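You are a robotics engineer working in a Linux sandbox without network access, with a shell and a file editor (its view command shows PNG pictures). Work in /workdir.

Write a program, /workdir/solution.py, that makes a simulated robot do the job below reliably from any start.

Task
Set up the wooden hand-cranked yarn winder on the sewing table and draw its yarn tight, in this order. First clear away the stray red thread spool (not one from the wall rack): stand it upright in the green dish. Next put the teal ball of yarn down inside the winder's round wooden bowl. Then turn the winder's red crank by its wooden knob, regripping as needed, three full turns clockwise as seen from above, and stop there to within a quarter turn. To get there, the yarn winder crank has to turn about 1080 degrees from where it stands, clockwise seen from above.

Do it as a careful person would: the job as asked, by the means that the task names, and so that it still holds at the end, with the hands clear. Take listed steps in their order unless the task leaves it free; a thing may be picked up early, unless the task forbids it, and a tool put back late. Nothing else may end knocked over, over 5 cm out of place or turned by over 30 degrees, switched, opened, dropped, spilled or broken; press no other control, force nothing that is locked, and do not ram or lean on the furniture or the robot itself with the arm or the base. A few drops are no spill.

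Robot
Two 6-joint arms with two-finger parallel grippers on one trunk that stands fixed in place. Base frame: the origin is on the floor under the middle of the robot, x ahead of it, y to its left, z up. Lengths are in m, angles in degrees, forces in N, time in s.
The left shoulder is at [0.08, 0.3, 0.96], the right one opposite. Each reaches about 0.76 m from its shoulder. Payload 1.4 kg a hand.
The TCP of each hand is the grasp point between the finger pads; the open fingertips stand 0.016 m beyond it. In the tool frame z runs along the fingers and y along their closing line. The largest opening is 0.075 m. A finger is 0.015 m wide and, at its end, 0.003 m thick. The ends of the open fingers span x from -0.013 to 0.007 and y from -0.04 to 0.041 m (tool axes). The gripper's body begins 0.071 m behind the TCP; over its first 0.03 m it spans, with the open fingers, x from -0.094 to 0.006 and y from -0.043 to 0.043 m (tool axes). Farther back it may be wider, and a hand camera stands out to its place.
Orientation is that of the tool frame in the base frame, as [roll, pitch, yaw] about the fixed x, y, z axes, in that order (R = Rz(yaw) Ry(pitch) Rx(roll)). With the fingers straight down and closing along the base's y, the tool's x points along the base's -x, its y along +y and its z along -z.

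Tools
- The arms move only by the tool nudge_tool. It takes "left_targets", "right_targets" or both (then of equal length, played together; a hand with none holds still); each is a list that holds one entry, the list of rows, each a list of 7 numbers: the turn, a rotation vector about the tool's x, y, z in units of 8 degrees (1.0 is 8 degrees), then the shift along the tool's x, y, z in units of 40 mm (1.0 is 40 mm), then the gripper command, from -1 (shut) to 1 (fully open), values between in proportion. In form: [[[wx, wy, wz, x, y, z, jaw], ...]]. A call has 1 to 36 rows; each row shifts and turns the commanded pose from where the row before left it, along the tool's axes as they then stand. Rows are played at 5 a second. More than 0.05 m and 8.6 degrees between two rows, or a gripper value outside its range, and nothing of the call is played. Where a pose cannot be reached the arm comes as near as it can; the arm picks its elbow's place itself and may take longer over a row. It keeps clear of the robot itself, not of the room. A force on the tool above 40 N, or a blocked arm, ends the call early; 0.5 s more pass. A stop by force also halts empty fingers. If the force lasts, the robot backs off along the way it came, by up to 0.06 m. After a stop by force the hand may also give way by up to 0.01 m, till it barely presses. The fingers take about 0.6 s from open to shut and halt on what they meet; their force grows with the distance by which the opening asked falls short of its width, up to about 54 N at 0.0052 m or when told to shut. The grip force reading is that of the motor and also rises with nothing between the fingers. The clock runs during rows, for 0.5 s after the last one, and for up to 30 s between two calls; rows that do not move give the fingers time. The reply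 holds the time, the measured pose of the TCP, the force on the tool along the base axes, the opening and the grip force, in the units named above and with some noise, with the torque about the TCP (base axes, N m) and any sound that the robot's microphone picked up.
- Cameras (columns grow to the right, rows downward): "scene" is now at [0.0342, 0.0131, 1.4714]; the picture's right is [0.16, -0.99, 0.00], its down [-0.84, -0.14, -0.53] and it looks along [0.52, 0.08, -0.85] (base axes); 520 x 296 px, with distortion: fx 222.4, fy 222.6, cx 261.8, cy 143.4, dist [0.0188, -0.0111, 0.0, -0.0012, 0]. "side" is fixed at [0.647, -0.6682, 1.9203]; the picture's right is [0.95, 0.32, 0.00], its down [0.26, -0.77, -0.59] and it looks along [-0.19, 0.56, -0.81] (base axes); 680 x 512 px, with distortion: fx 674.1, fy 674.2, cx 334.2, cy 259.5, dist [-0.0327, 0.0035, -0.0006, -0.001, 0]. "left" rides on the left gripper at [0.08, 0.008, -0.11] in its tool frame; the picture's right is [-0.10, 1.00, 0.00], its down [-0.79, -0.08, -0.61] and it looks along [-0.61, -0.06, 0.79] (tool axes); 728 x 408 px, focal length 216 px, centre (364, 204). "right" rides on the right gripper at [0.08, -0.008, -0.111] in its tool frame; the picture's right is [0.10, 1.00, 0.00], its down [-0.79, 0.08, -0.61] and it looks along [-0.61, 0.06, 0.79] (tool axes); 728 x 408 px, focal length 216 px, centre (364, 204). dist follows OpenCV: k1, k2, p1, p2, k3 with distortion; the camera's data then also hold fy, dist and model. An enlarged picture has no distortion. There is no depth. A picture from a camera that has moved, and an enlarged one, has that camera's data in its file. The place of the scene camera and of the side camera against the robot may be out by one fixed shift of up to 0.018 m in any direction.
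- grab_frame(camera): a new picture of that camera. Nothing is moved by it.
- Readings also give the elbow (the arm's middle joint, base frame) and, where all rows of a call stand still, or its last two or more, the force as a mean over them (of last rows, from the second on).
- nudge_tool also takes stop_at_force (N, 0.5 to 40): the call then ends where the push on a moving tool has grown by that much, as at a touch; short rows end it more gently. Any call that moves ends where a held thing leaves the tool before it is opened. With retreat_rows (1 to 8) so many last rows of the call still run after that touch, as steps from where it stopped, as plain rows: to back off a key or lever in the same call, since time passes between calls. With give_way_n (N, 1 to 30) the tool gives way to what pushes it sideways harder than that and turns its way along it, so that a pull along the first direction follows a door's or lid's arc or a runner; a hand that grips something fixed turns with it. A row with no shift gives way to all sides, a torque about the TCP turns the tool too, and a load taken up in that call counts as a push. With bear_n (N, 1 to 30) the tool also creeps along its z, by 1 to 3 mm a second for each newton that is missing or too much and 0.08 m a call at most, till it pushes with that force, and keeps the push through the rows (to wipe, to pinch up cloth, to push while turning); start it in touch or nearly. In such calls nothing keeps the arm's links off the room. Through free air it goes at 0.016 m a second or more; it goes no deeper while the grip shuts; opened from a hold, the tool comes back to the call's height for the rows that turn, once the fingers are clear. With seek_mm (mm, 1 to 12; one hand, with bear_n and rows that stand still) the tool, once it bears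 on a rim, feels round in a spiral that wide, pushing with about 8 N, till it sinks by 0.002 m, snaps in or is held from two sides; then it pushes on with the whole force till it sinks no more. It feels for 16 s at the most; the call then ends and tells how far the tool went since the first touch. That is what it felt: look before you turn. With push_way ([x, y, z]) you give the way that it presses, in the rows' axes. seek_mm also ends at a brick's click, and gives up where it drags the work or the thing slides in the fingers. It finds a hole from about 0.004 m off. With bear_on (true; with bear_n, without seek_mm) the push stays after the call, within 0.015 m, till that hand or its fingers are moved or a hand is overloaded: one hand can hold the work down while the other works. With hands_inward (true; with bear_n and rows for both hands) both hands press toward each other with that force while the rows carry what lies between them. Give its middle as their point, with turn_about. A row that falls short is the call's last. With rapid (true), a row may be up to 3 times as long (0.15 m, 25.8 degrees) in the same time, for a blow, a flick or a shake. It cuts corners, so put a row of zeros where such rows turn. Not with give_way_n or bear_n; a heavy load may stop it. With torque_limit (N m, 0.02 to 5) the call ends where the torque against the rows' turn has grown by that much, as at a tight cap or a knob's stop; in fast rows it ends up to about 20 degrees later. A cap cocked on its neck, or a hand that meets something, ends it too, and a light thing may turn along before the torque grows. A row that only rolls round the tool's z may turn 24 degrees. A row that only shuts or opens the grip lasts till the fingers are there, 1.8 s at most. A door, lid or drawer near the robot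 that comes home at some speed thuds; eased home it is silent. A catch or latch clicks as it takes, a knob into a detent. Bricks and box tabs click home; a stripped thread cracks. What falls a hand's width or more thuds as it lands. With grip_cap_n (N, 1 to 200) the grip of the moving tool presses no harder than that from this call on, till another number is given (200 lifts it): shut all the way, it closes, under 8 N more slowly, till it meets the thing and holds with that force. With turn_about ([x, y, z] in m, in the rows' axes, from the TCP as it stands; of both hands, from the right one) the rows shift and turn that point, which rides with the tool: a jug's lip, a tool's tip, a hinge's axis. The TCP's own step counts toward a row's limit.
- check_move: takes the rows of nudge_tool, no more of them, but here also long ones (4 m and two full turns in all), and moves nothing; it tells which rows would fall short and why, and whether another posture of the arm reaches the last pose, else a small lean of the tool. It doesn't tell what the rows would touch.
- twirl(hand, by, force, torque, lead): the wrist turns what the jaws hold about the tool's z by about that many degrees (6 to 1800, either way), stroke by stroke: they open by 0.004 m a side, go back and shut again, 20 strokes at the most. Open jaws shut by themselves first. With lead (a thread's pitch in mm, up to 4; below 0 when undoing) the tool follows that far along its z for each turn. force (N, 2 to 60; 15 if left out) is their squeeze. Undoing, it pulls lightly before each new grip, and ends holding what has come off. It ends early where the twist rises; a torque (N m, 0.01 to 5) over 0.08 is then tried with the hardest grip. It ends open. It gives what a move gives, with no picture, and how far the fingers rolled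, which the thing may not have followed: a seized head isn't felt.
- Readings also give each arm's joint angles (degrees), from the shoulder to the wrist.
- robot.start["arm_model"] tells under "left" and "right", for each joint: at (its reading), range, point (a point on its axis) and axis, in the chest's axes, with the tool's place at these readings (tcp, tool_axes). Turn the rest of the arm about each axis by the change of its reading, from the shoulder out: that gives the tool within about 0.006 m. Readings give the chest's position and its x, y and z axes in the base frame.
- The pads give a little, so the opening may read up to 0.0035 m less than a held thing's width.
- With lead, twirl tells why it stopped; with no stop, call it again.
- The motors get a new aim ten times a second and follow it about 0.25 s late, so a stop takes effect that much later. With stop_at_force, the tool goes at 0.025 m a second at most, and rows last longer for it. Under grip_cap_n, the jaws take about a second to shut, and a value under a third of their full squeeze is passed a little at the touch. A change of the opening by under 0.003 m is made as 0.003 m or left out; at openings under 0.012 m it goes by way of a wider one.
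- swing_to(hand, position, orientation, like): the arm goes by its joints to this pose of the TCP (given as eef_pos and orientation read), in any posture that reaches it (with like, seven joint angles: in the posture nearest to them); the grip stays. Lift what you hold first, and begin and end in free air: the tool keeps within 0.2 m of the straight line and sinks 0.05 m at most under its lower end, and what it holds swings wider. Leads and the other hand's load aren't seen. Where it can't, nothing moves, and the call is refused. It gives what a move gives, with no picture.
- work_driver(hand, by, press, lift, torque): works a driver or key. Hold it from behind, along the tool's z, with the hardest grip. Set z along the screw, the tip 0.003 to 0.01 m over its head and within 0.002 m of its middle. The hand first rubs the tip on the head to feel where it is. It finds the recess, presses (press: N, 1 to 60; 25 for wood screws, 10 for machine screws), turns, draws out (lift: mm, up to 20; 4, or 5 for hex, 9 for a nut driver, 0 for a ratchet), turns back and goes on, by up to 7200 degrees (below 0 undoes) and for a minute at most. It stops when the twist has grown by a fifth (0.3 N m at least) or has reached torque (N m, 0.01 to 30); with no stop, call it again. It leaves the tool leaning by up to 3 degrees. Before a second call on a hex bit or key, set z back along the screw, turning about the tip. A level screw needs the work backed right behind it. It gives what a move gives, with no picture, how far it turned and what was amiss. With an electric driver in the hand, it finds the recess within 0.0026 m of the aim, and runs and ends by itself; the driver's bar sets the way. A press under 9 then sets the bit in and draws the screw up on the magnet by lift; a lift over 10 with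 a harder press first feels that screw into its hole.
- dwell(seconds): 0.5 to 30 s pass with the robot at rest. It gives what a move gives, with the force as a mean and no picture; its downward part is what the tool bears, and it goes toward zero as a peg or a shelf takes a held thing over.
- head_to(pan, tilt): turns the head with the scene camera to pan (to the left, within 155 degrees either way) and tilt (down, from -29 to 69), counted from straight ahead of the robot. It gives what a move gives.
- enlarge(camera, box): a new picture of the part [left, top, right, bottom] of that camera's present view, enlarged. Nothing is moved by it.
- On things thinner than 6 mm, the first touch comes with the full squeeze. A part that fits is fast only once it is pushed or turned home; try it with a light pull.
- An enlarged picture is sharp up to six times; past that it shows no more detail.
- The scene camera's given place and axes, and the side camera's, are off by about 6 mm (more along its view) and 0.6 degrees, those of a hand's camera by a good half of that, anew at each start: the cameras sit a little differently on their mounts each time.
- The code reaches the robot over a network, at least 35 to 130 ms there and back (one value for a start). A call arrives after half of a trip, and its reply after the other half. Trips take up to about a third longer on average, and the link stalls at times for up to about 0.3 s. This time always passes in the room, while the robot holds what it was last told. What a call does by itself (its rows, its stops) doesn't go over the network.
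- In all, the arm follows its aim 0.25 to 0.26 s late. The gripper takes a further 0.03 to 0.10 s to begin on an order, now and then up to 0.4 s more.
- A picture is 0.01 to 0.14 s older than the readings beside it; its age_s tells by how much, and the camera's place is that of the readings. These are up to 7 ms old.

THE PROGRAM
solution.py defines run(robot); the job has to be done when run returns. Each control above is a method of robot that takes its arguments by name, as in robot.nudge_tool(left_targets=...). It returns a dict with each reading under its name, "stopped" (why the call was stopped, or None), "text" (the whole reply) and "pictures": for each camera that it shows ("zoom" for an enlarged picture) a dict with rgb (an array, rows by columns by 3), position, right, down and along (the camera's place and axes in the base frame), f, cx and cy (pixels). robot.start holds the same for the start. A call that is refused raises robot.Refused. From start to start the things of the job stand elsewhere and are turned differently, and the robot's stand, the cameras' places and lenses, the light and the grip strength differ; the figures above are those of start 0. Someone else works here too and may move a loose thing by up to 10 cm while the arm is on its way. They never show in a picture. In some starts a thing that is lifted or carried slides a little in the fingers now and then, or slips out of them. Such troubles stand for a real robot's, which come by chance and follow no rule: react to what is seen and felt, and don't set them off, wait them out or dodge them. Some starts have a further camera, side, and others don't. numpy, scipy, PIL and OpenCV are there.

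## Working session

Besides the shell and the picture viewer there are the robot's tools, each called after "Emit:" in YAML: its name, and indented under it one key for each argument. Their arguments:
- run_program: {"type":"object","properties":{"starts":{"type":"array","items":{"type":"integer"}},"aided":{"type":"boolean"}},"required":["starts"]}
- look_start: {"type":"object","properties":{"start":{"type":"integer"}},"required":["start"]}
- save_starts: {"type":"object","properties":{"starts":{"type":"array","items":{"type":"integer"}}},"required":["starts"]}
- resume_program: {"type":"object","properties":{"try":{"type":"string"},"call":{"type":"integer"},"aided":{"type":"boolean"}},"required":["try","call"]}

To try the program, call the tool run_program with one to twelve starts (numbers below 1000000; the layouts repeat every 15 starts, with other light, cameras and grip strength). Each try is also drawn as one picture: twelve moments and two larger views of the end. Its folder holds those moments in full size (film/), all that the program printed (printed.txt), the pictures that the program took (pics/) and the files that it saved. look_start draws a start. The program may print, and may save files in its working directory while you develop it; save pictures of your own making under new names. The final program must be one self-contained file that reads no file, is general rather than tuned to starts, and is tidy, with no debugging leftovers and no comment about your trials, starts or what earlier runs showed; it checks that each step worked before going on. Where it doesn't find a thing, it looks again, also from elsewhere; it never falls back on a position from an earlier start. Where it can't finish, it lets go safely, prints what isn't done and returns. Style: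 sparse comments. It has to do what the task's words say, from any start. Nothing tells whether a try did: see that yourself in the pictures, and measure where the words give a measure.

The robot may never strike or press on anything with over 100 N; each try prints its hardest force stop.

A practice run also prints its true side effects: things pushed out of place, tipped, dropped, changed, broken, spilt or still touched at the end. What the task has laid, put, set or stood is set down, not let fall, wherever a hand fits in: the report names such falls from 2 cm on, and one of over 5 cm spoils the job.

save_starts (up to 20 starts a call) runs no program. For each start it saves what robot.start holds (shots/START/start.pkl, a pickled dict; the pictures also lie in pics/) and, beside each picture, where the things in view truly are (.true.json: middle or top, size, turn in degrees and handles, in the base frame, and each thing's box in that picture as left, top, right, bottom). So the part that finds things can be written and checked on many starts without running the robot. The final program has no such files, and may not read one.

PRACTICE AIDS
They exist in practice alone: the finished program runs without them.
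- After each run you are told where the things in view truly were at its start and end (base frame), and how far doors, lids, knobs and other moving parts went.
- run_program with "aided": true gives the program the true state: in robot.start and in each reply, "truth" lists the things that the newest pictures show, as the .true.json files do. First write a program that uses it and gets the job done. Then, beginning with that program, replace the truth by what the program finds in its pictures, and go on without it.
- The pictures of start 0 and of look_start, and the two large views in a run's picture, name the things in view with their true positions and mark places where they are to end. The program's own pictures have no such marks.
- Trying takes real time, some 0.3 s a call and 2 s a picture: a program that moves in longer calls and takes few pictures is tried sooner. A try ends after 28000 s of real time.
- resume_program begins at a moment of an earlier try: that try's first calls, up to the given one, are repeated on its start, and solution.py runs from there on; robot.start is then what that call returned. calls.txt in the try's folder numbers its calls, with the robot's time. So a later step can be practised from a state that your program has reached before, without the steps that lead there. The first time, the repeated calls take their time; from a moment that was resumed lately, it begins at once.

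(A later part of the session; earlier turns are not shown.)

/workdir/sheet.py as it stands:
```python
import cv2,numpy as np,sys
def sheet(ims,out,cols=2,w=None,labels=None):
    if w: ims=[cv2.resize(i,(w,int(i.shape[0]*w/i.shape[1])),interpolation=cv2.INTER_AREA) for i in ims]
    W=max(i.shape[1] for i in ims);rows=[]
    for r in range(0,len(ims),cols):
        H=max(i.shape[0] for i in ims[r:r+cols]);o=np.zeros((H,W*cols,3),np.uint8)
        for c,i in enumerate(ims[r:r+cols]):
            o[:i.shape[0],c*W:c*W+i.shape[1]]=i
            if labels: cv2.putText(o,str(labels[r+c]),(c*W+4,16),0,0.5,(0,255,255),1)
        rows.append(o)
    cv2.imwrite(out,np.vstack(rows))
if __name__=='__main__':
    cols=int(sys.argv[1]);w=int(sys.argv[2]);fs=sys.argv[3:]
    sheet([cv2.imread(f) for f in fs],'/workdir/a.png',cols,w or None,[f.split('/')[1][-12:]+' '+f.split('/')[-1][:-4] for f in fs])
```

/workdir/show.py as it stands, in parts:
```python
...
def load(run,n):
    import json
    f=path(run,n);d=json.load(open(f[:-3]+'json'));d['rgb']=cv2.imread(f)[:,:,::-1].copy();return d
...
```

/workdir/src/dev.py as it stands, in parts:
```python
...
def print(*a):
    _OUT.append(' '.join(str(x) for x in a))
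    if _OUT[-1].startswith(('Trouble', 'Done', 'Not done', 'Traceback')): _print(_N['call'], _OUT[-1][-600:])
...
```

```bash
cd /workdir && ls runs/007_start5; grep -n -B2 "Trouble" runs/007_start5/out.txt | cut -c1-330; sed -n 120,124p runs/007_start5/calls.txt | cut -c1-400; cat kin.py | head -60; python3 - <<'E'
import pickle
s=pickle.load(open('shots/5/start.pkl','rb'))
print(s['arm_model']['right'])
E
```

```text
calls.txt
film
film.png
log.pkl
out.txt
pics
printed.txt
solution.py
133-  crank -221
134-122 t=160.0 r n=4 at=[ 0.6    -0.1269  0.8743] off=[0. 0. 0.] az=-26 ti=39 rot=0.0 gap=0.0517 F=[-2.4, -1.3, -0.4] ["right hand out of reach, approached as far as the arm can: row 1 (row 1: the arm can't take that pose from this posture; short by 0.0 m and 3.0 degrees)"]
135:Trouble: the right arm stopped: out of reach
--
162-  crank -383
163-145 t=197.1 r n=4 at=[ 0.6734 -0.1707  0.8649] off=[0. 0. 0.] az=-25 ti=52 rot=0.0 gap=0.0519 F=[-0.7, -0.8, -0.6] ["right hand out of reach, approached as far as the arm can: row 1 (row 1: the arm can't take that pose from this posture; short by 0.0 m and 3.0 degrees)"]
164:Trouble: the right arm stopped: out of reach
--
182-  crank -457
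183-162 t=221.7 r n=4 at=[ 0.6269 -0.1921  0.8662] off=[0. 0. 0.] az=-29 ti=53 rot=0.0 gap=0.0516 F=[2.7, 1.1, -0.1] ["right hand out of reach, approached as far as the arm can: row 1 (row 1: the arm can't take that pose from this posture; short by 0.0 m and 3.0 degrees)"]
184:Trouble: the right arm stopped: out of reach
--
203-  crank -542
204-180 t=246.6 r n=4 at=[ 0.5969 -0.1515  0.856 ] off=[0. 0. 0.] az=-28 ti=40 rot=0.0 gap=0.0517 F=[2.2, 1.3, -0.1] ["right hand out of reach, approached as far as the arm can: row 1 (row 1: the arm can't take that pose from this posture; short by 0.0 m and 3.0 degrees)"]
205:Trouble: the right arm stopped: out of reach
--
232-  crank -705
233-203 t=283.9 r n=4 at=[ 0.6724 -0.1435  0.8679] off=[0. 0. 0.] az=-22 ti=53 rot=0.0 gap=0.0523 F=[-1.7, -1.3, -1.1] ["right hand out of reach, approached as far as the arm can: row 1 (row 1: the arm can't take that pose from this posture; short by 0.0 m and 3.0 degrees)"]
234:Trouble: the right arm stopped: out of reach
--
253-  crank -781
254-220 t=308.8 r n=4 at=[ 0.6507 -0.1899  0.868 ] off=[0. 0. 0.] az=-28 ti=53 rot=0.0 gap=0.0516 F=[1.5, 1.2, 0.1] ["right hand out of reach, approached as far as the arm can: row 1 (row 1: the arm can't take that pose from this posture; short by 0.0 m and 4.0 degrees)"]
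255:Trouble: the right arm stopped: out of reach
--
274-  crank -879
275-238 t=334.2 r n=4 at=[ 0.5931 -0.1696  0.8714] off=[0. 0. 0.] az=-29 ti=45 rot=0.0 gap=0.0517 F=[1.1, 0.4, 0.2] ["right hand out of reach, approached as far as the arm can: row 1 (row 1: the arm can't take that pose from this posture; short by 0.0 m and 4.0 degrees)"]
276:Trouble: the right arm stopped: out of reach
--
295-  crank -904
296-256 t=358.4 r n=4 at=[ 0.5971 -0.1517  0.8711] off=[0. 0. 0.] az=-1 ti=43 rot=0.0 gap=0.0517 F=[-0.2, -0.5, 1.1] ["right hand out of reach, approached as far as the arm can: row 1 (row 1: the arm can't take that pose from this posture; short by 0.0 m and 4.0 degrees)"]
297:Trouble: the right arm stopped: out of reach
120 155.3 s nudge_tool
121 158.6 s nudge_tool
122 160.0 s nudge_tool
123 162.2 s nudge_tool
124 167.2 s nudge_tool
import numpy as np
from scipy.spatial.transform import Rotation as Rot
J=[0,1,3,4,5,6]
class Kin:
    def __init__(s,model,chest):
        s.at=np.radians(np.array(model['at']))[J]; s.rng=np.radians(np.array(model['range']))[J]
        s.pt=np.array(model['point'])[J]+np.array(chest); ax=np.array(model['axis'])[J]; s.ax=ax/np.linalg.norm(ax,axis=1)[:,None]
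        s.tcp=np.array(model['tcp'])+np.array(chest); s.R0=Rot.from_matrix(np.array(model['tool_axes']).T).as_matrix()
    def fk(s,q):
        R=np.eye(3);t=np.zeros(3);P=[];A=[]
        for i in range(6):
            P.append(R@s.pt[i]+t);A.append(R@s.ax[i])
            Ri=Rot.from_rotvec(s.ax[i]*(q[i]-s.at[i])).as_matrix()
            t=t+R@(s.pt[i]-Ri@s.pt[i]);R=R@Ri
        return R@s.tcp+t,R@s.R0,np.array(P),np.array(A)
    def ik(s,p,R,q=None):
        q=s.at.copy() if q is None else q.copy()
        for it in range(100):
            pp,RR,P,A=s.fk(q)
            e=np.r_[p-pp,0.2*Rot.from_matrix(R@RR.T).as_rotvec()]
            if np.linalg.norm(e)<1e-4: break
            Jm=np.vstack([np.cross(A,pp-P).T,0.2*A.T])
            dq=Jm.T@np.linalg.solve(Jm@Jm.T+1e-4*np.eye(6),e)
            dq*=min(1,0.3/np.abs(dq).max())
            q=np.clip(q+dq,s.rng[:,0],s.rng[:,1])
        return q,np.linalg.norm(e)
def tool(az,tilt):
    az,tilt=np.radians([az,tilt]); h=np.array([np.cos(az),np.sin(az),0]); up=np.array([0,0,1.])
    z=h*np.sin(tilt)-up*np.cos(tilt); y=np.cross(up,h); return np.c_[np.cross(y,z),y,z]
if __name__=='__main__':
    import pickle
    s=pickle.load(open('shots/0/start.pkl','rb'))
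    K={h:Kin(s['arm_model'][h],s['chest position']) for h in('left','right')}
    for name,p in [('spool',(0.63,-0.06,.845)),('spool',(0.63,-0.01,.845)),('spool',(0.63,.04,.845)),('spool',(0.68,.04,.845)),('spool',(0.68,-.06,.845)),
        ('bowl',(0.63,0.055,.835)),('bowl',(0.63,0.155,.835)),('bowl',(0.68,0.055,.835)),('bowl',(0.68,0.155,.835)),
        ('knob',(0.668,-0.155,.855)),('knob',(0.668,-0.055,.855)),('knob',(0.718,-0.155,.855)),('knob',(0.716,-0.042,.855)),
        ('dish',(0.453,.235,.817)),('dish',(0.288,.231,.817)),('dish',(0.301,.146,.817))]:
        out=[]
        for h in K:
            b=K[h].pt[0]; az=np.degrees(np.arctan2(p[1]-b[1],p[0]-b[0]))
            ok=[]
            for t in range(0,91,5):
                q,e=K[h].ik(np.array(p),tool(az,t))
                if e<1e-3: ok.append((t,round(np.degrees(q[2]))))
            out.append((h,ok[:3],ok[-1:]))
        print(name,p,out)
{'at': [0.29, 26.79, 0.0, 93.33, 59.68, 90.31, -0.25], 'range': [[-148.0, 173.0], [-88.0, 118.0], [0.0, 0.0], [2.0, 175.0], [-88.0, 88.0], [2.0, 178.0], [-118.0, 118.0]], 'point': [[0.06, -0.3, -0.0409], [0.08, -0.2999, 0.0], [0.08, -0.2999, 0.0], [0.199, -0.2993, 0.2357], [0.441, -0.2981, 0.1646], [0.4808, -0.2979, 0.0908], [0.4414, -0.2983, 0.0553]], 'axis': [[0.0, 0.0, 1.0], [-0.005, 1.0, 0.0], [0.0, 0.0, 0.0], [-0.005, 1.0, 0.0], [-0.005, 1.0, 0.0], [-1.0, -0.005, -0.0036], [0.0036, -0.0054, -1.0]], 'slides': [False, False, False, False, False, False, False], 'tcp': [0.3979, -0.2994, -0.0758], 'tool_axes': [[-1.0, -0.0093, -0.0035], [-0.0093, 0.9999, -0.0054], [0.0036, -0.0054, -1.0]]}
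```

```bash
cd /workdir && grep -A2 "Trouble" runs/007_start5/out.txt | grep -v "^--" | cut -c1-150; grep "knob" runs/007_start*/out.txt | awk '{print $4}' | sort | uniq -c | awk '{printf "%s:%s ",$2,$1}'; echo; grep -h "knob s" runs/007_start3/out.txt runs/007_start2/out.txt | cut -c1-120; python3 show.py 4 480 007_start3 36-50
```

```text
Trouble: the right arm stopped: out of reach
123 t=162.2 r n=8 at=[ 0.5519 -0.1048  0.9294] off=[ -0.3  -0.9 -11.3] az=-26 ti=39 rot=1.7 gap=0.0517 F=[0.6, -0.2, -2.8] 
124 t=167.2 r n=21 at=[ 0.312  -0.4825  0.9629] off=[ 2.1 -2.5  3. ] az=0 ti=10 rot=0.2 gap=0.0747 F=[2.3, -2.1, 1.1] 
Trouble: the right arm stopped: out of reach
146 t=199.2 r n=8 at=[ 0.6091 -0.1429  0.911 ] off=[-3.5 -0.6 -6.1] az=-25 ti=52 rot=0.5 gap=0.0519 F=[5.8, 3.0, 0.2] 
147 t=204.4 r n=22 at=[ 0.3056 -0.4795  0.9598] off=[-4.3  0.5 -0.1] az=0 ti=10 rot=0.4 gap=0.0749 F=[3.1, -1.9, 1.7] 
Trouble: the right arm stopped: out of reach
163 t=223.8 r n=8 at=[ 0.563  -0.1602  0.9167] off=[-4.7 -1.3 -0.7] az=-29 ti=53 rot=0.4 gap=0.0516 F=[7.7, 3.8, -0.5] 
164 t=228.6 r n=20 at=[ 0.3065 -0.4784  0.964 ] off=[-3.4  1.6  4.1] az=0 ti=10 rot=0.3 gap=0.0746 F=[3.0, -1.7, 1.1] 
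Trouble: the right arm stopped: out of reach
181 t=248.8 r n=8 at=[ 0.544  -0.126   0.9208] off=[-4.3  0.1 -0.1] az=-28 ti=40 rot=0.6 gap=0.0517 F=[5.9, 2.6, 0.7] 
182 t=253.8 r n=21 at=[ 0.3064 -0.4787  0.9658] off=[-3.5  1.3  5.9] az=0 ti=10 rot=0.3 gap=0.0747 F=[4.8, -1.4, 1.4] 
Trouble: the right arm stopped: out of reach
204 t=286.0 r n=8 at=[ 0.6011 -0.1189  0.9177] off=[-8.2 -1.2 -1. ] az=-22 ti=53 rot=0.5 gap=0.0523 F=[11.8, 4.5, -0.4] 
205 t=291.2 r n=22 at=[ 0.3014 -0.4787  0.9644] off=[-8.5  1.3  4.5] az=0 ti=10 rot=0.4 gap=0.075 F=[3.2, -1.2, 1.3] 
Trouble: the right arm stopped: out of reach
221 t=311.0 r n=8 at=[ 0.5824 -0.1563  0.9204] off=[-8.1  1.5  1.7] az=-28 ti=53 rot=0.4 gap=0.0516 F=[6.7, 2.9, 0.0] 
222 t=316.0 r n=21 at=[ 0.3008 -0.4774  0.967 ] off=[-9.1  2.6  7.1] az=0 ti=10 rot=0.1 gap=0.0746 F=[3.0, -2.0, 1.9] 
Trouble: the right arm stopped: out of reach
239 t=336.4 r n=8 at=[ 0.5264 -0.1403  0.9346] off=[-13.8  -0.1   3.5] az=-29 ti=45 rot=0.9 gap=0.0517 F=[2.6, 0.3, -0.2] 
240 t=341.1 r n=20 at=[ 0.2966 -0.4814  0.9709] off=[-13.3  -1.4  11. ] az=0 ti=10 rot=0.4 gap=0.0747 F=[1.0, -1.2, -0.1] 
Trouble: the right arm stopped: out of reach
257 t=360.5 r n=8 at=[ 0.5246 -0.1527  0.9406] off=[-14.4  -1.6   7.5] az=-1 ti=43 rot=0.2 gap=0.0517 F=[6.4, 1.3, 0.6] 
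258 t=365.3 r n=20 at=[ 0.2948 -0.4802  0.9661] off=[-15.1  -0.2   6.2] az=0 ti=10 rot=0.1 gap=0.0747 F=[4.8, -1.6, 1.7] 
is:1 s=0.24:1 s=0.34:1 s=0.42:1 s=0.53:1 s=0.54:2 s=0.55:2 s=0.56:2 s=0.59:1 s=0.61:2 s=0.62:1 s=0.63:1 s=0.64:2 s=0.65:1 s=0.66:3 s=0.67:1 s=0.68:4 s=0.69:2 s=0.70:5 s=0.71:2 s=0.72:5 s=0.73:5 s=0.74:1 s=0.75:3 s=0.76:4 s=0.77:2 s=0.78:2 s=0.79:1 s=0.80:2 s=0.81:1 s=0.82:3 s=0.83:2 s=0.84:2 s=0.87:1 
  fit#36 knob s=0.71 c=[ 0.598  -0.0937  0.8595] d=[ 2.3  5.4 -0.6] ax=[-0.05  0.02  1.  ] 
  fit#37 knob s=0.80 c=[ 0.5947 -0.0934  0.8611] d=[-3.3  0.4  1.6] ax=[-0.07 -0.03  1.  ] 
  fit#38 knob s=0.73 c=[ 0.6287 -0.0572  0.8639] d=[ 3.1  2.7 -2.5] ax=[-0.04  0.02  1.  ] 
  fit#39 knob s=0.62 c=[ 0.6716 -0.0858  0.8637] d=[ 5.3  2.1 -4.7] ax=[-0.06  0.01  1.  ] 
  fit#40 knob s=0.66 c=[ 0.6551 -0.1284  0.8598] d=[ 11.5   0.5 -12.4] ax=[-0.02  0.05  1.  ] 
  fit#41 knob s=0.75 c=[ 0.6052 -0.1197  0.8595] d=[-0.2  4.7 -3.9] ax=[-0.06  0.03  1.  ] 
  fit#42 knob s=0.82 c=[ 0.6044 -0.0712  0.8627] d=[ 0.6  2.9 -1.8] ax=[-0.06 -0.    1.  ] 
  fit#43 knob s=0.64 c=[ 0.6543 -0.0621  0.8638] d=[ 4.6  3.8 -4.6] ax=[-0.06  0.02  1.  ] 
  fit#44 knob s=0.72 c=[ 0.6694 -0.1109  0.8631] d=[ 2.6  0.2 -4.8] ax=[-0.07  0.01  1.  ] 
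  fit#45 knob s=0.75 c=[ 0.6305 -0.132   0.8586] d=[ 6.2  4.  -8.6] ax=[-0.07  0.01  1.  ] 
  fit#46 knob s=0.81 c=[ 0.5968 -0.0966  0.861 ] d=[-0.1  2.3 -2.3] ax=[-0.05  0.02  1.  ] 
  fit#47 knob s=0.72 c=[ 0.6263 -0.0575  0.864 ] d=[ 0.7  1.8 -2.6] ax=[-0.04  0.02  1.  ] 
  fit#48 knob s=0.61 c=[ 0.6711 -0.0831  0.8638] d=[ 5.1  2.3 -5.4] ax=[-0.06  0.01  1.  ] 
  fit#49 knob s=0.61 c=[ 0.6578 -0.1261  0.8597] d=[ 10.9   1.  -13.1] ax=[-0.03  0.06  1.  ] 
  fit#56 knob s=0.55 c=[ 0.6531 -0.1288  0.86  ] d=[3.  4.1 0.1] ax=[-0.05  0.03  1.  ] 
  fit#57 knob s=0.76 c=[ 0.6508 -0.1274  0.8609] d=[0.7 5.6 0.9] ax=[-0.07  0.    1.  ] 
  fit#58 knob s=0.70 c=[ 0.6007 -0.1259  0.8674] d=[-1.7 -5.6  2.4] ax=[-0.04  0.02  1.  ] 
  fit#36 knob s=0.70 c=[ 0.5901 -0.0529  0.857 ] d=[-2.7  2.2  0.3] ax=[ 0.05 -0.02  1.  ] 
  fit#37 knob s=0.76 c=[ 0.5912 -0.0515  0.856 ] d=[ 1.1  1.5 -1. ] ax=[ 0.05 -0.03  1.  ] 
  fit#38 knob s=0.68 c=[ 0.623  -0.0186  0.8562] d=[-6.8 -0.9  2.6] ax=[ 0.05 -0.05  1.  ] 
  fit#39 knob s=0.74 c=[ 0.6662 -0.0398  0.8565] d=[-4.3  0.7  2.8] ax=[ 0.05 -0.05  1.  ] 
  fit#40 knob s=0.83 c=[ 0.6547 -0.0856  0.8561] d=[-8.2 -2.7  1.3] ax=[ 0.03 -0.07  1.  ] 
  fit#41 knob s=0.79 c=[ 0.6048 -0.0827  0.8553] d=[-4.2  0.4  2. ] ax=[ 0.04 -0.06  1.  ] 
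  fit#42 knob s=0.64 c=[ 0.5976 -0.0362  0.8562] d=[-4.7 -0.4  2.8] ax=[ 0.03 -0.07  1.  ] 
  fit#43 knob s=0.69 c=[ 0.6419 -0.0197  0.8565] d=[-4.2 -1.   2.4] ax=[ 0.06 -0.04  1.  ] 
  fit#44 knob s=0.76 c=[ 0.6682 -0.0615  0.8565] d=[-5.6 -1.7  1. ] ax=[ 0.03 -0.06  1.  ] 
  fit#45 knob s=0.83 c=[ 0.6311 -0.0918  0.8552] d=[-4.8  1.7  2.2] ax=[ 0.05 -0.02  1.  ] 
  fit#46 knob s=0.78 c=[ 0.5936 -0.0615  0.856 ] d=[-5.1  1.3  3.6] ax=[ 0.06 -0.04  1.  ] 
  fit#47 knob s=0.68 c=[ 0.6148 -0.0214  0.8562] d=[-7.3 -1.4  1.7] ax=[ 0.04 -0.06  1.  ] 
  fit#48 knob s=0.70 c=[ 0.6611 -0.0324  0.8562] d=[-3.5 -0.1  2.7] ax=[ 0.04 -0.07  1.  ] 
  fit#49 knob s=0.80 c=[ 0.6626 -0.0766  0.8561] d=[-5.4 -1.4  1.2] ax=[ 0.04 -0.04  1.  ] 
  fit#50 knob s=0.82 c=[ 0.6147 -0.0871  0.8544] d=[-4.3  2.6  0.9] ax=[ 0.05 -0.02  1.  ] 
```

View /workdir/a.png

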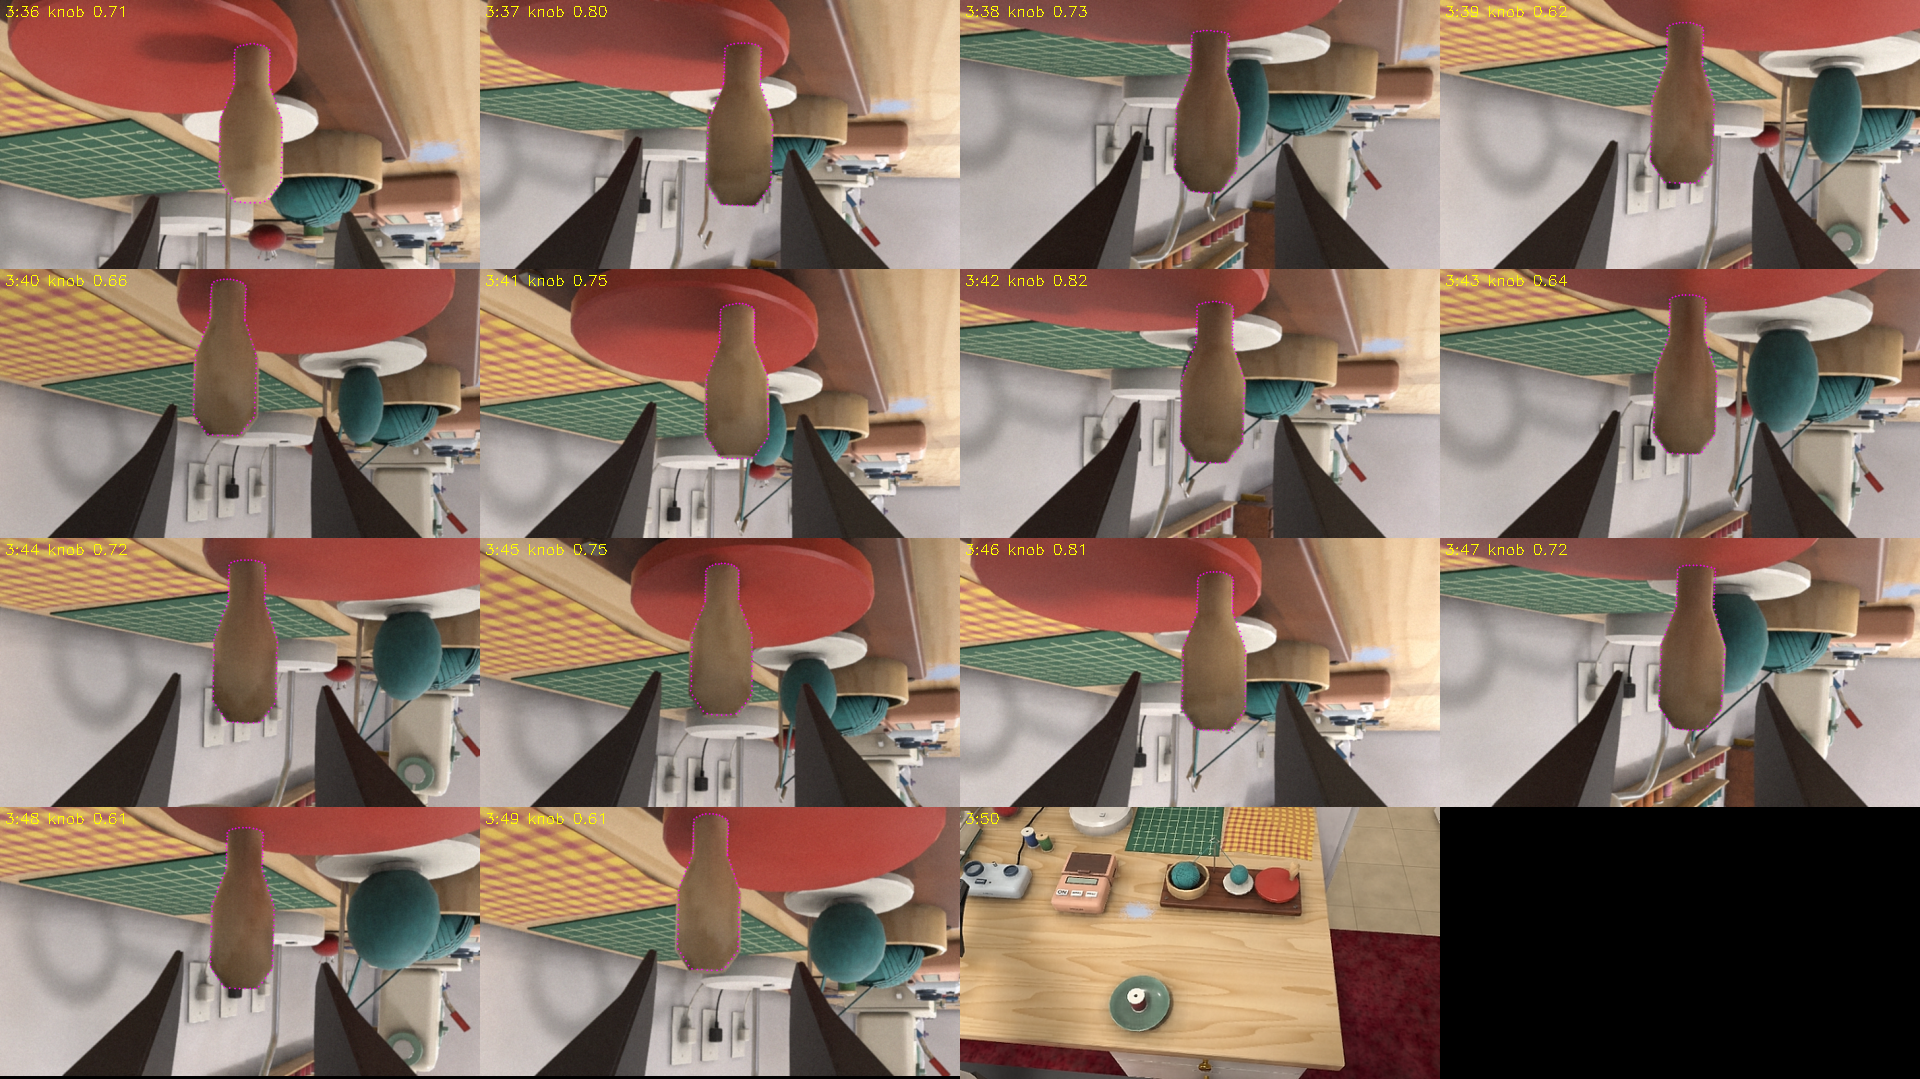

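```bash
cd /workdir && sed -n 270,276p runs/007_start5/out.txt | cut -c1-170; cat > solution.py <<'E'
import numpy as np
def run(robot):
    def show(r,l): print(l,r['t'],r['right_eef_pos'],r['right_orientation'],r['right_finger_gap'],r['right_ft_force'],[x for x in r['text'].split('\n') if 'reach' in x])
    show(robot.start,'start')
    j=2*0.052/0.075-1
    show(robot.nudge_tool(right_targets=[[[0,0,0,0,0,0,j]]*4]),'open')
    show(robot.nudge_tool(right_targets=[[[0,0,0,0,0,0,j]]*4]),'still')
    show(robot.nudge_tool(right_targets=[[[0,0,0,0,0,-.4,j]]*3+[[0,0,0,0,0,.4,j]]*3]),'out and in')
    show(robot.nudge_tool(right_targets=[[[0,0,0,0,0,-.4,j]]*3+[[0,0,0,0,0,.4,j]]*3]),'out and in')
E
```

```text
235 t=326.7 r n=1 at=[ 0.6438 -0.1966  0.8768] off=[-10.1   4.2  13.7] az=51 ti=44 rot=0.7 gap=0.052 F=[2.8, 0.5, 1.3] 
  crank -797
236 t=329.2 r n=4 at=[ 0.6419 -0.1969  0.8742] off=[-12.    3.9  11.1] az=51 ti=44 rot=0.2 gap=0.0217 F=[4.0, -0.2, 2.6] 
237 t=332.8 r n=15 at=[ 0.5918 -0.1689  0.8722] off=[ 2.6  2.8 -2. ] az=-29 ti=44 rot=3.7 gap=0.0217 F=[0.8, -4.1, -7.5] 
  crank -879
238 t=334.2 r n=4 at=[ 0.5931 -0.1696  0.8714] off=[0. 0. 0.] az=-29 ti=45 rot=0.0 gap=0.0517 F=[1.1, 0.4, 0.2] ["right hand out of reach, approached as far as the arm ca
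Trouble: the right arm stopped: out of reach
```

Emit:
resume_program:
  try: "007_start5"
  call: 237

```text
start 5: the program ran to its end; ended at 339 s after 4 calls; force stops 0; side effects: none; picture: runs/008_start5/film.png
truly, at the start (base frame, m): thread spool middle [0.63, -0.06, 0.839], turned 90.0 degrees; button dish middle [0.379, 0.124, 0.795], turned -5.0 degrees; leftover yarn middle [0.375, -0.105, 0.809], turned 25.0 degrees; yarn bowl top [0.63, 0.055, 0.798], turned -90.0 degrees; yarn winder crank middle [0.625, -0.155, 0.82], turned to 90.0 degrees (shut 0.0, open 360.0); label maker word key middle [0.558, 0.3, 0.822], slid to -0.0 (shut 0.0, open 0.002); label maker power key middle [0.558, 0.334, 0.822], slid to -0.0 (shut 0.0, open 0.002); label maker print key middle [0.558, 0.266, 0.822], slid to -0.0 (shut 0.0, open 0.002); label maker middle [0.61, 0.3, 0.8], turned -90.0 degrees; tape cover middle [0.653, 0.3, 0.822], turned to -0.0 degrees (shut 0.0, open 100.0); winder spindle middle [0.612, 0.475, 0.823], turned to 0.0 degrees (shut 0.0, open 360.0); bobbin winder start key middle [0.575, 0.534, 0.822], slid to -0.0 (shut 0.0, open 0.002); bobbin winder middle [0.6, 0.52, 0.806], turned -90.0 degrees; yarn winder platter middle [0.63, -0.065, 0.813], turned to 270.0 degrees (shut 0.0, open 360.0); empty bobbin middle [0.54, 0.63, 0.786], turned 90.0 degrees; thread spool middle [0.737, 0.442, 0.803], turned -64.0 degrees
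truly, at the end (base frame, m): thread spool middle [0.379, 0.125, 0.807], turned 123.0 degrees; button dish middle [0.379, 0.124, 0.795], turned -5.0 degrees; leftover yarn middle [0.627, 0.06, 0.827], turned 54.0 degrees; yarn bowl top [0.63, 0.055, 0.798], turned -90.0 degrees; yarn winder crank middle [0.626, -0.158, 0.82], turned to 1136.8 degrees (shut 0.0, open 360.0); yarn winder platter middle [0.63, -0.065, 0.813], turned to 3410.4 degrees (shut 0.0, open 360.0); bobbin winder start key middle [0.575, 0.534, 0.822], slid to -0.0 (shut 0.0, open 0.002); label maker power key middle [0.558, 0.334, 0.822], slid to -0.0 (shut 0.0, open 0.002); notions drawer middle [0.442, -0.02, 0.633], slid to 0.0 (shut 0.0, open 0.368); empty bobbin middle [0.54, 0.63, 0.786], turned 90.0 degrees; quilt block middle [0.882, -0.144, 0.781], its own corners [[0.764, -0.014, 0.781], [0.751, -0.253, 0.781], [0.992, -0.268, 0.781], [1.005, -0.029, 0.781]], 100% lying open; winder spindle middle [0.612, 0.475, 0.823], turned to 0.0 degrees (shut 0.0, open 360.0); bobbin winder middle [0.6, 0.52, 0.806], turned -90.0 degrees; label maker word key middle [0.558, 0.3, 0.822], slid to -0.0 (shut 0.0, open 0.002); empty bobbin middle [0.546, 0.665, 0.786], turned 90.0 degrees; label maker print key middle [0.558, 0.266, 0.822], slid to -0.0 (shut 0.0, open 0.002)
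truly, parts that move: yarn winder crank turns from 0 (shut) to 360 (open) degrees: 90 at the start, 90 to 1136.8 on the way, 1136.8 at the end; label maker word key slides from 0 (shut) to 2 (open) mm: -0 at the start, -0 to -0 on the way, -0 at the end; label maker power key slides from 0 (shut) to 2 (open) mm: -0 at the start, -0 to -0 on the way, -0 at the end; label maker print key slides from 0 (shut) to 2 (open) mm: -0 at the start, -0 to -0 on the way, -0 at the end; tape cover turns from 0 (shut) to 100 (open) degrees: -0 at the start, -0 to -0 on the way, -0 at the end; winder spindle turns from 0 (shut) to 360 (open) degrees: 0 at the start, 0 to 0 on the way, 0 at the end; bobbin winder start key slides from 0 (shut) to 2 (open) mm: -0 at the start, -0 to -0 on the way, -0 at the end; yarn winder platter turns from 0 (shut) to 360 (open) degrees: 270 at the start, 270 to 3410.5 on the way, 3410.4 at the end
start 332.8 [0.5919, -0.1689, 0.8722] [175.1, 45.1, 147.6] 0.0217 [1.7, -2.7, -7.3] []
open 334.2 [0.593, -0.1696, 0.8714] [174.9, 45.2, 147.3] 0.0517 [1.2, 0.9, 0.0] ["right hand out of reach, approached as far as the arm can: row 1 (row 1: the arm can't take that pose from this posture; short by 0.0 m and 4.0 degrees)"]
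still 335.6 [0.593, -0.1696, 0.8714] [174.9, 45.2, 147.3] 0.0517 [1.6, 0.6, -0.4] []
out and in 337.4 [0.574, -0.1711, 0.883] [175.5, 45.0, 147.7] 0.0517 [-6.7, -1.1, -0.1] []
out and in 339.3 [0.5718, -0.1684, 0.882] [175.5, 45.0, 147.7] 0.0517 [-4.8, -1.1, -0.3] []
```

```bash
cd /workdir && cat > solution.py <<'E'
import numpy as np
def run(robot):
    def show(r,l): print(l,r['t'],r['right_eef_pos'],r['right_orientation'],r['right_finger_gap'],r['right_ft_force'],[x for x in r['text'].split('\n') if 'reach' in x])
    show(robot.start,'start')
    j=2*0.052/0.075-1
    show(robot.nudge_tool(right_targets=[[[0,0,0,0,0,-.025,j],[0,0,0,0,0,.025,j]]*2]),'open')
    show(robot.nudge_tool(right_targets=[[[0,0,0,0,0,0,j]]*4]),'still')
    show(robot.nudge_tool(right_targets=[[[0,0,0,0,0,-.4,j]]*3+[[0,0,0,0,0,.4,j]]*3]),'out and in')
E
```

```text
(no output)
```

Emit:
resume_program:
  try: "007_start5"
  call: 237

```text
start 5: the program ran to its end; ended at 337 s after 3 calls; force stops 0; side effects: none; picture: runs/009_start5/film.png
truly, at the start (base frame, m): thread spool middle [0.63, -0.06, 0.839], turned 90.0 degrees; button dish middle [0.379, 0.124, 0.795], turned -5.0 degrees; leftover yarn middle [0.375, -0.105, 0.809], turned 25.0 degrees; yarn bowl top [0.63, 0.055, 0.798], turned -90.0 degrees; yarn winder crank middle [0.625, -0.155, 0.82], turned to 90.0 degrees (shut 0.0, open 360.0); label maker word key middle [0.558, 0.3, 0.822], slid to -0.0 (shut 0.0, open 0.002); label maker power key middle [0.558, 0.334, 0.822], slid to -0.0 (shut 0.0, open 0.002); label maker print key middle [0.558, 0.266, 0.822], slid to -0.0 (shut 0.0, open 0.002); label maker middle [0.61, 0.3, 0.8], turned -90.0 degrees; tape cover middle [0.653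, 0.3, 0.822], turned to -0.0 degrees (shut 0.0, open 100.0); winder spindle middle [0.612, 0.475, 0.823], turned to 0.0 degrees (shut 0.0, open 360.0); bobbin winder start key middle [0.575, 0.534, 0.822], slid to -0.0 (shut 0.0, open 0.002); bobbin winder middle [0.6, 0.52, 0.806], turned -90.0 degrees; yarn winder platter middle [0.63, -0.065, 0.813], turned to 270.0 degrees (shut 0.0, open 360.0); empty bobbin middle [0.54, 0.63, 0.786], turned 90.0 degrees; thread spool middle [0.737, 0.442, 0.803], turned -64.0 degrees
truly, at the end (base frame, m): thread spool middle [0.379, 0.125, 0.807], turned 123.0 degrees; button dish middle [0.379, 0.124, 0.795], turned -5.0 degrees; leftover yarn middle [0.627, 0.06, 0.827], turned 54.0 degrees; yarn bowl top [0.63, 0.055, 0.798], turned -90.0 degrees; yarn winder crank middle [0.626, -0.158, 0.82], turned to 1137.2 degrees (shut 0.0, open 360.0); yarn winder platter middle [0.63, -0.065, 0.813], turned to 3411.6 degrees (shut 0.0, open 360.0); bobbin winder start key middle [0.575, 0.534, 0.822], slid to -0.0 (shut 0.0, open 0.002); label maker power key middle [0.558, 0.334, 0.822], slid to -0.0 (shut 0.0, open 0.002); notions drawer middle [0.442, -0.02, 0.633], slid to 0.0 (shut 0.0, open 0.368); empty bobbin middle [0.54, 0.63, 0.786], turned 90.0 degrees; quilt block middle [0.882, -0.144, 0.781], its own corners [[0.764, -0.014, 0.781], [0.751, -0.253, 0.781], [0.992, -0.268, 0.781], [1.005, -0.029, 0.781]], 100% lying open; winder spindle middle [0.612, 0.475, 0.823], turned to 0.0 degrees (shut 0.0, open 360.0); bobbin winder middle [0.6, 0.52, 0.806], turned -90.0 degrees; label maker word key middle [0.558, 0.3, 0.822], slid to -0.0 (shut 0.0, open 0.002); empty bobbin middle [0.546, 0.665, 0.786], turned 90.0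 degrees; label maker print key middle [0.558, 0.266, 0.822], slid to -0.0 (shut 0.0, open 0.002)
truly, parts that move: yarn winder crank turns from 0 (shut) to 360 (open) degrees: 90 at the start, 90 to 1137.2 on the way, 1137.2 at the end; label maker word key slides from 0 (shut) to 2 (open) mm: -0 at the start, -0 to -0 on the way, -0 at the end; label maker power key slides from 0 (shut) to 2 (open) mm: -0 at the start, -0 to -0 on the way, -0 at the end; label maker print key slides from 0 (shut) to 2 (open) mm: -0 at the start, -0 to -0 on the way, -0 at the end; tape cover turns from 0 (shut) to 100 (open) degrees: -0 at the start, -0 to -0 on the way, -0 at the end; winder spindle turns from 0 (shut) to 360 (open) degrees: 0 at the start, 0 to 0 on the way, 0 at the end; bobbin winder start key slides from 0 (shut) to 2 (open) mm: -0 at the start, -0 to -0 on the way, -0 at the end; yarn winder platter turns from 0 (shut) to 360 (open) degrees: 270 at the start, 270 to 3411.6 on the way, 3411.6 at the end
start 332.8 [0.5919, -0.1689, 0.8722] [175.1, 45.1, 147.6] 0.0217 [1.7, -2.7, -7.3] []
open 334.2 [0.5761, -0.1711, 0.872] [-179.5, 43.0, 151.2] 0.0517 [-1.5, -1.6, -1.3] []
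still 335.6 [0.5761, -0.1711, 0.8721] [-179.5, 43.0, 151.2] 0.0517 [0.0, -1.4, -2.9] []
out and in 337.3 [0.574, -0.1712, 0.8825] [-179.4, 43.7, 151.4] 0.0517 [-3.2, 0.5, 0.5] []
```

```bash
cd /workdir && cat t_knob.py; for s in 0 2 3 5; do grep "knob s=0.[0-5]" runs/007_start$s/out.txt | sed "s/^/$s/" | cut -c1-110; done; A=""; for s in 0 3 5; do A="$A 007_start$s $(grep 'knob s=0.[0-5]' runs/007_start$s/out.txt | sed 's/.*fit#\([0-9]*\).*/\1/' | tr '\n' ' ')"; done; python3 show.py 4 440 $A
```

```text
from core import *
import show,pickle,re,sys
np.set_printoptions(precision=1,suppress=True,linewidth=200)
for run in sys.argv[1:]:
    L=pickle.load(open(run+'/log.pkl','rb'));o=[]
    for l in L:
        if l['shape']!='crank' or l['keep']: continue
        t=[t for t in l['truth'] if t['name']=='yarn winder crank'][0];k=np.array(t['handles'][0])
        d=show.load(run,l['pic']);v=View(d,l['eye']-d['position'])
        if len(o)<2: off=l['centre']-[*t['pivot'][:2],.82]
        f=fit(v,KNOB,k+off,UP,0.01,lean=5)
        o.append([*((f.centre-k)*1000),f.support*100,*((l['centre']-[*t['pivot'][:2],.82])*1000),*np.degrees(f.axis[:2]),*np.degrees(l['axis'][:2])])
    print(np.array(o).T.round().astype(int))
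0  fit#47 knob s=0.54 c=[ 0.6665 -0.1355  0.8611] d=[-3.3  2.   0.2] ax=[-0.01 -0.03  1.  ] 
0  fit#51 knob s=0.56 c=[ 0.6503 -0.1171  0.8609] d=[-3.2  0.4 -1.4] ax=[-0.01 -0.03  1.  ] 
0  fit#56 knob s=0.56 c=[ 0.6674 -0.1389  0.8605] d=[-3.  -0.6 -2.1] ax=[-0.02 -0.05  1.  ] 
3  fit#56 knob s=0.55 c=[ 0.6531 -0.1288  0.86  ] d=[3.  4.1 0.1] ax=[-0.05  0.03  1.  ] 
5  fit#39 knob s=0.55 c=[ 0.6664 -0.1385  0.8643] d=[-3.1  0.8  3. ] ax=[-0.04 -0.05  1.  ] 
5  fit#50 knob s=0.53 c=[ 0.6499 -0.1198  0.8645] d=[-4.3 -0.2  1.7] ax=[-0.03 -0.04  1.  ] 
5  fit#57 knob s=0.34 c=[ 0.6703 -0.1599  0.8635] d=[ 4.8  6.2 -0.2] ax=[-0.01 -0.03  1.  ] 
5  fit#58 knob s=0.54 c=[ 0.6685 -0.164   0.8641] d=[2.9 2.2 0.5] ax=[-0.02 -0.04  1.  ] 
5  fit#82 knob s=0.24 c=[ 0.6802 -0.1412  0.8702] d=[14.7 -0.3  6.1] ax=[-0.06  0.05  1.  ] 
5  fit#83 knob s=0.42 c=[ 0.6691 -0.1363  0.8641] d=[ 3.7  4.6 -0.1] ax=[-0.   -0.02  1.  ] 
5  fit#90 knob s=0.59 c=[ 0.6504 -0.182   0.8628] d=[ 3.1  5.  -1.1] ax=[-0.02 -0.03  1.  ] 
```

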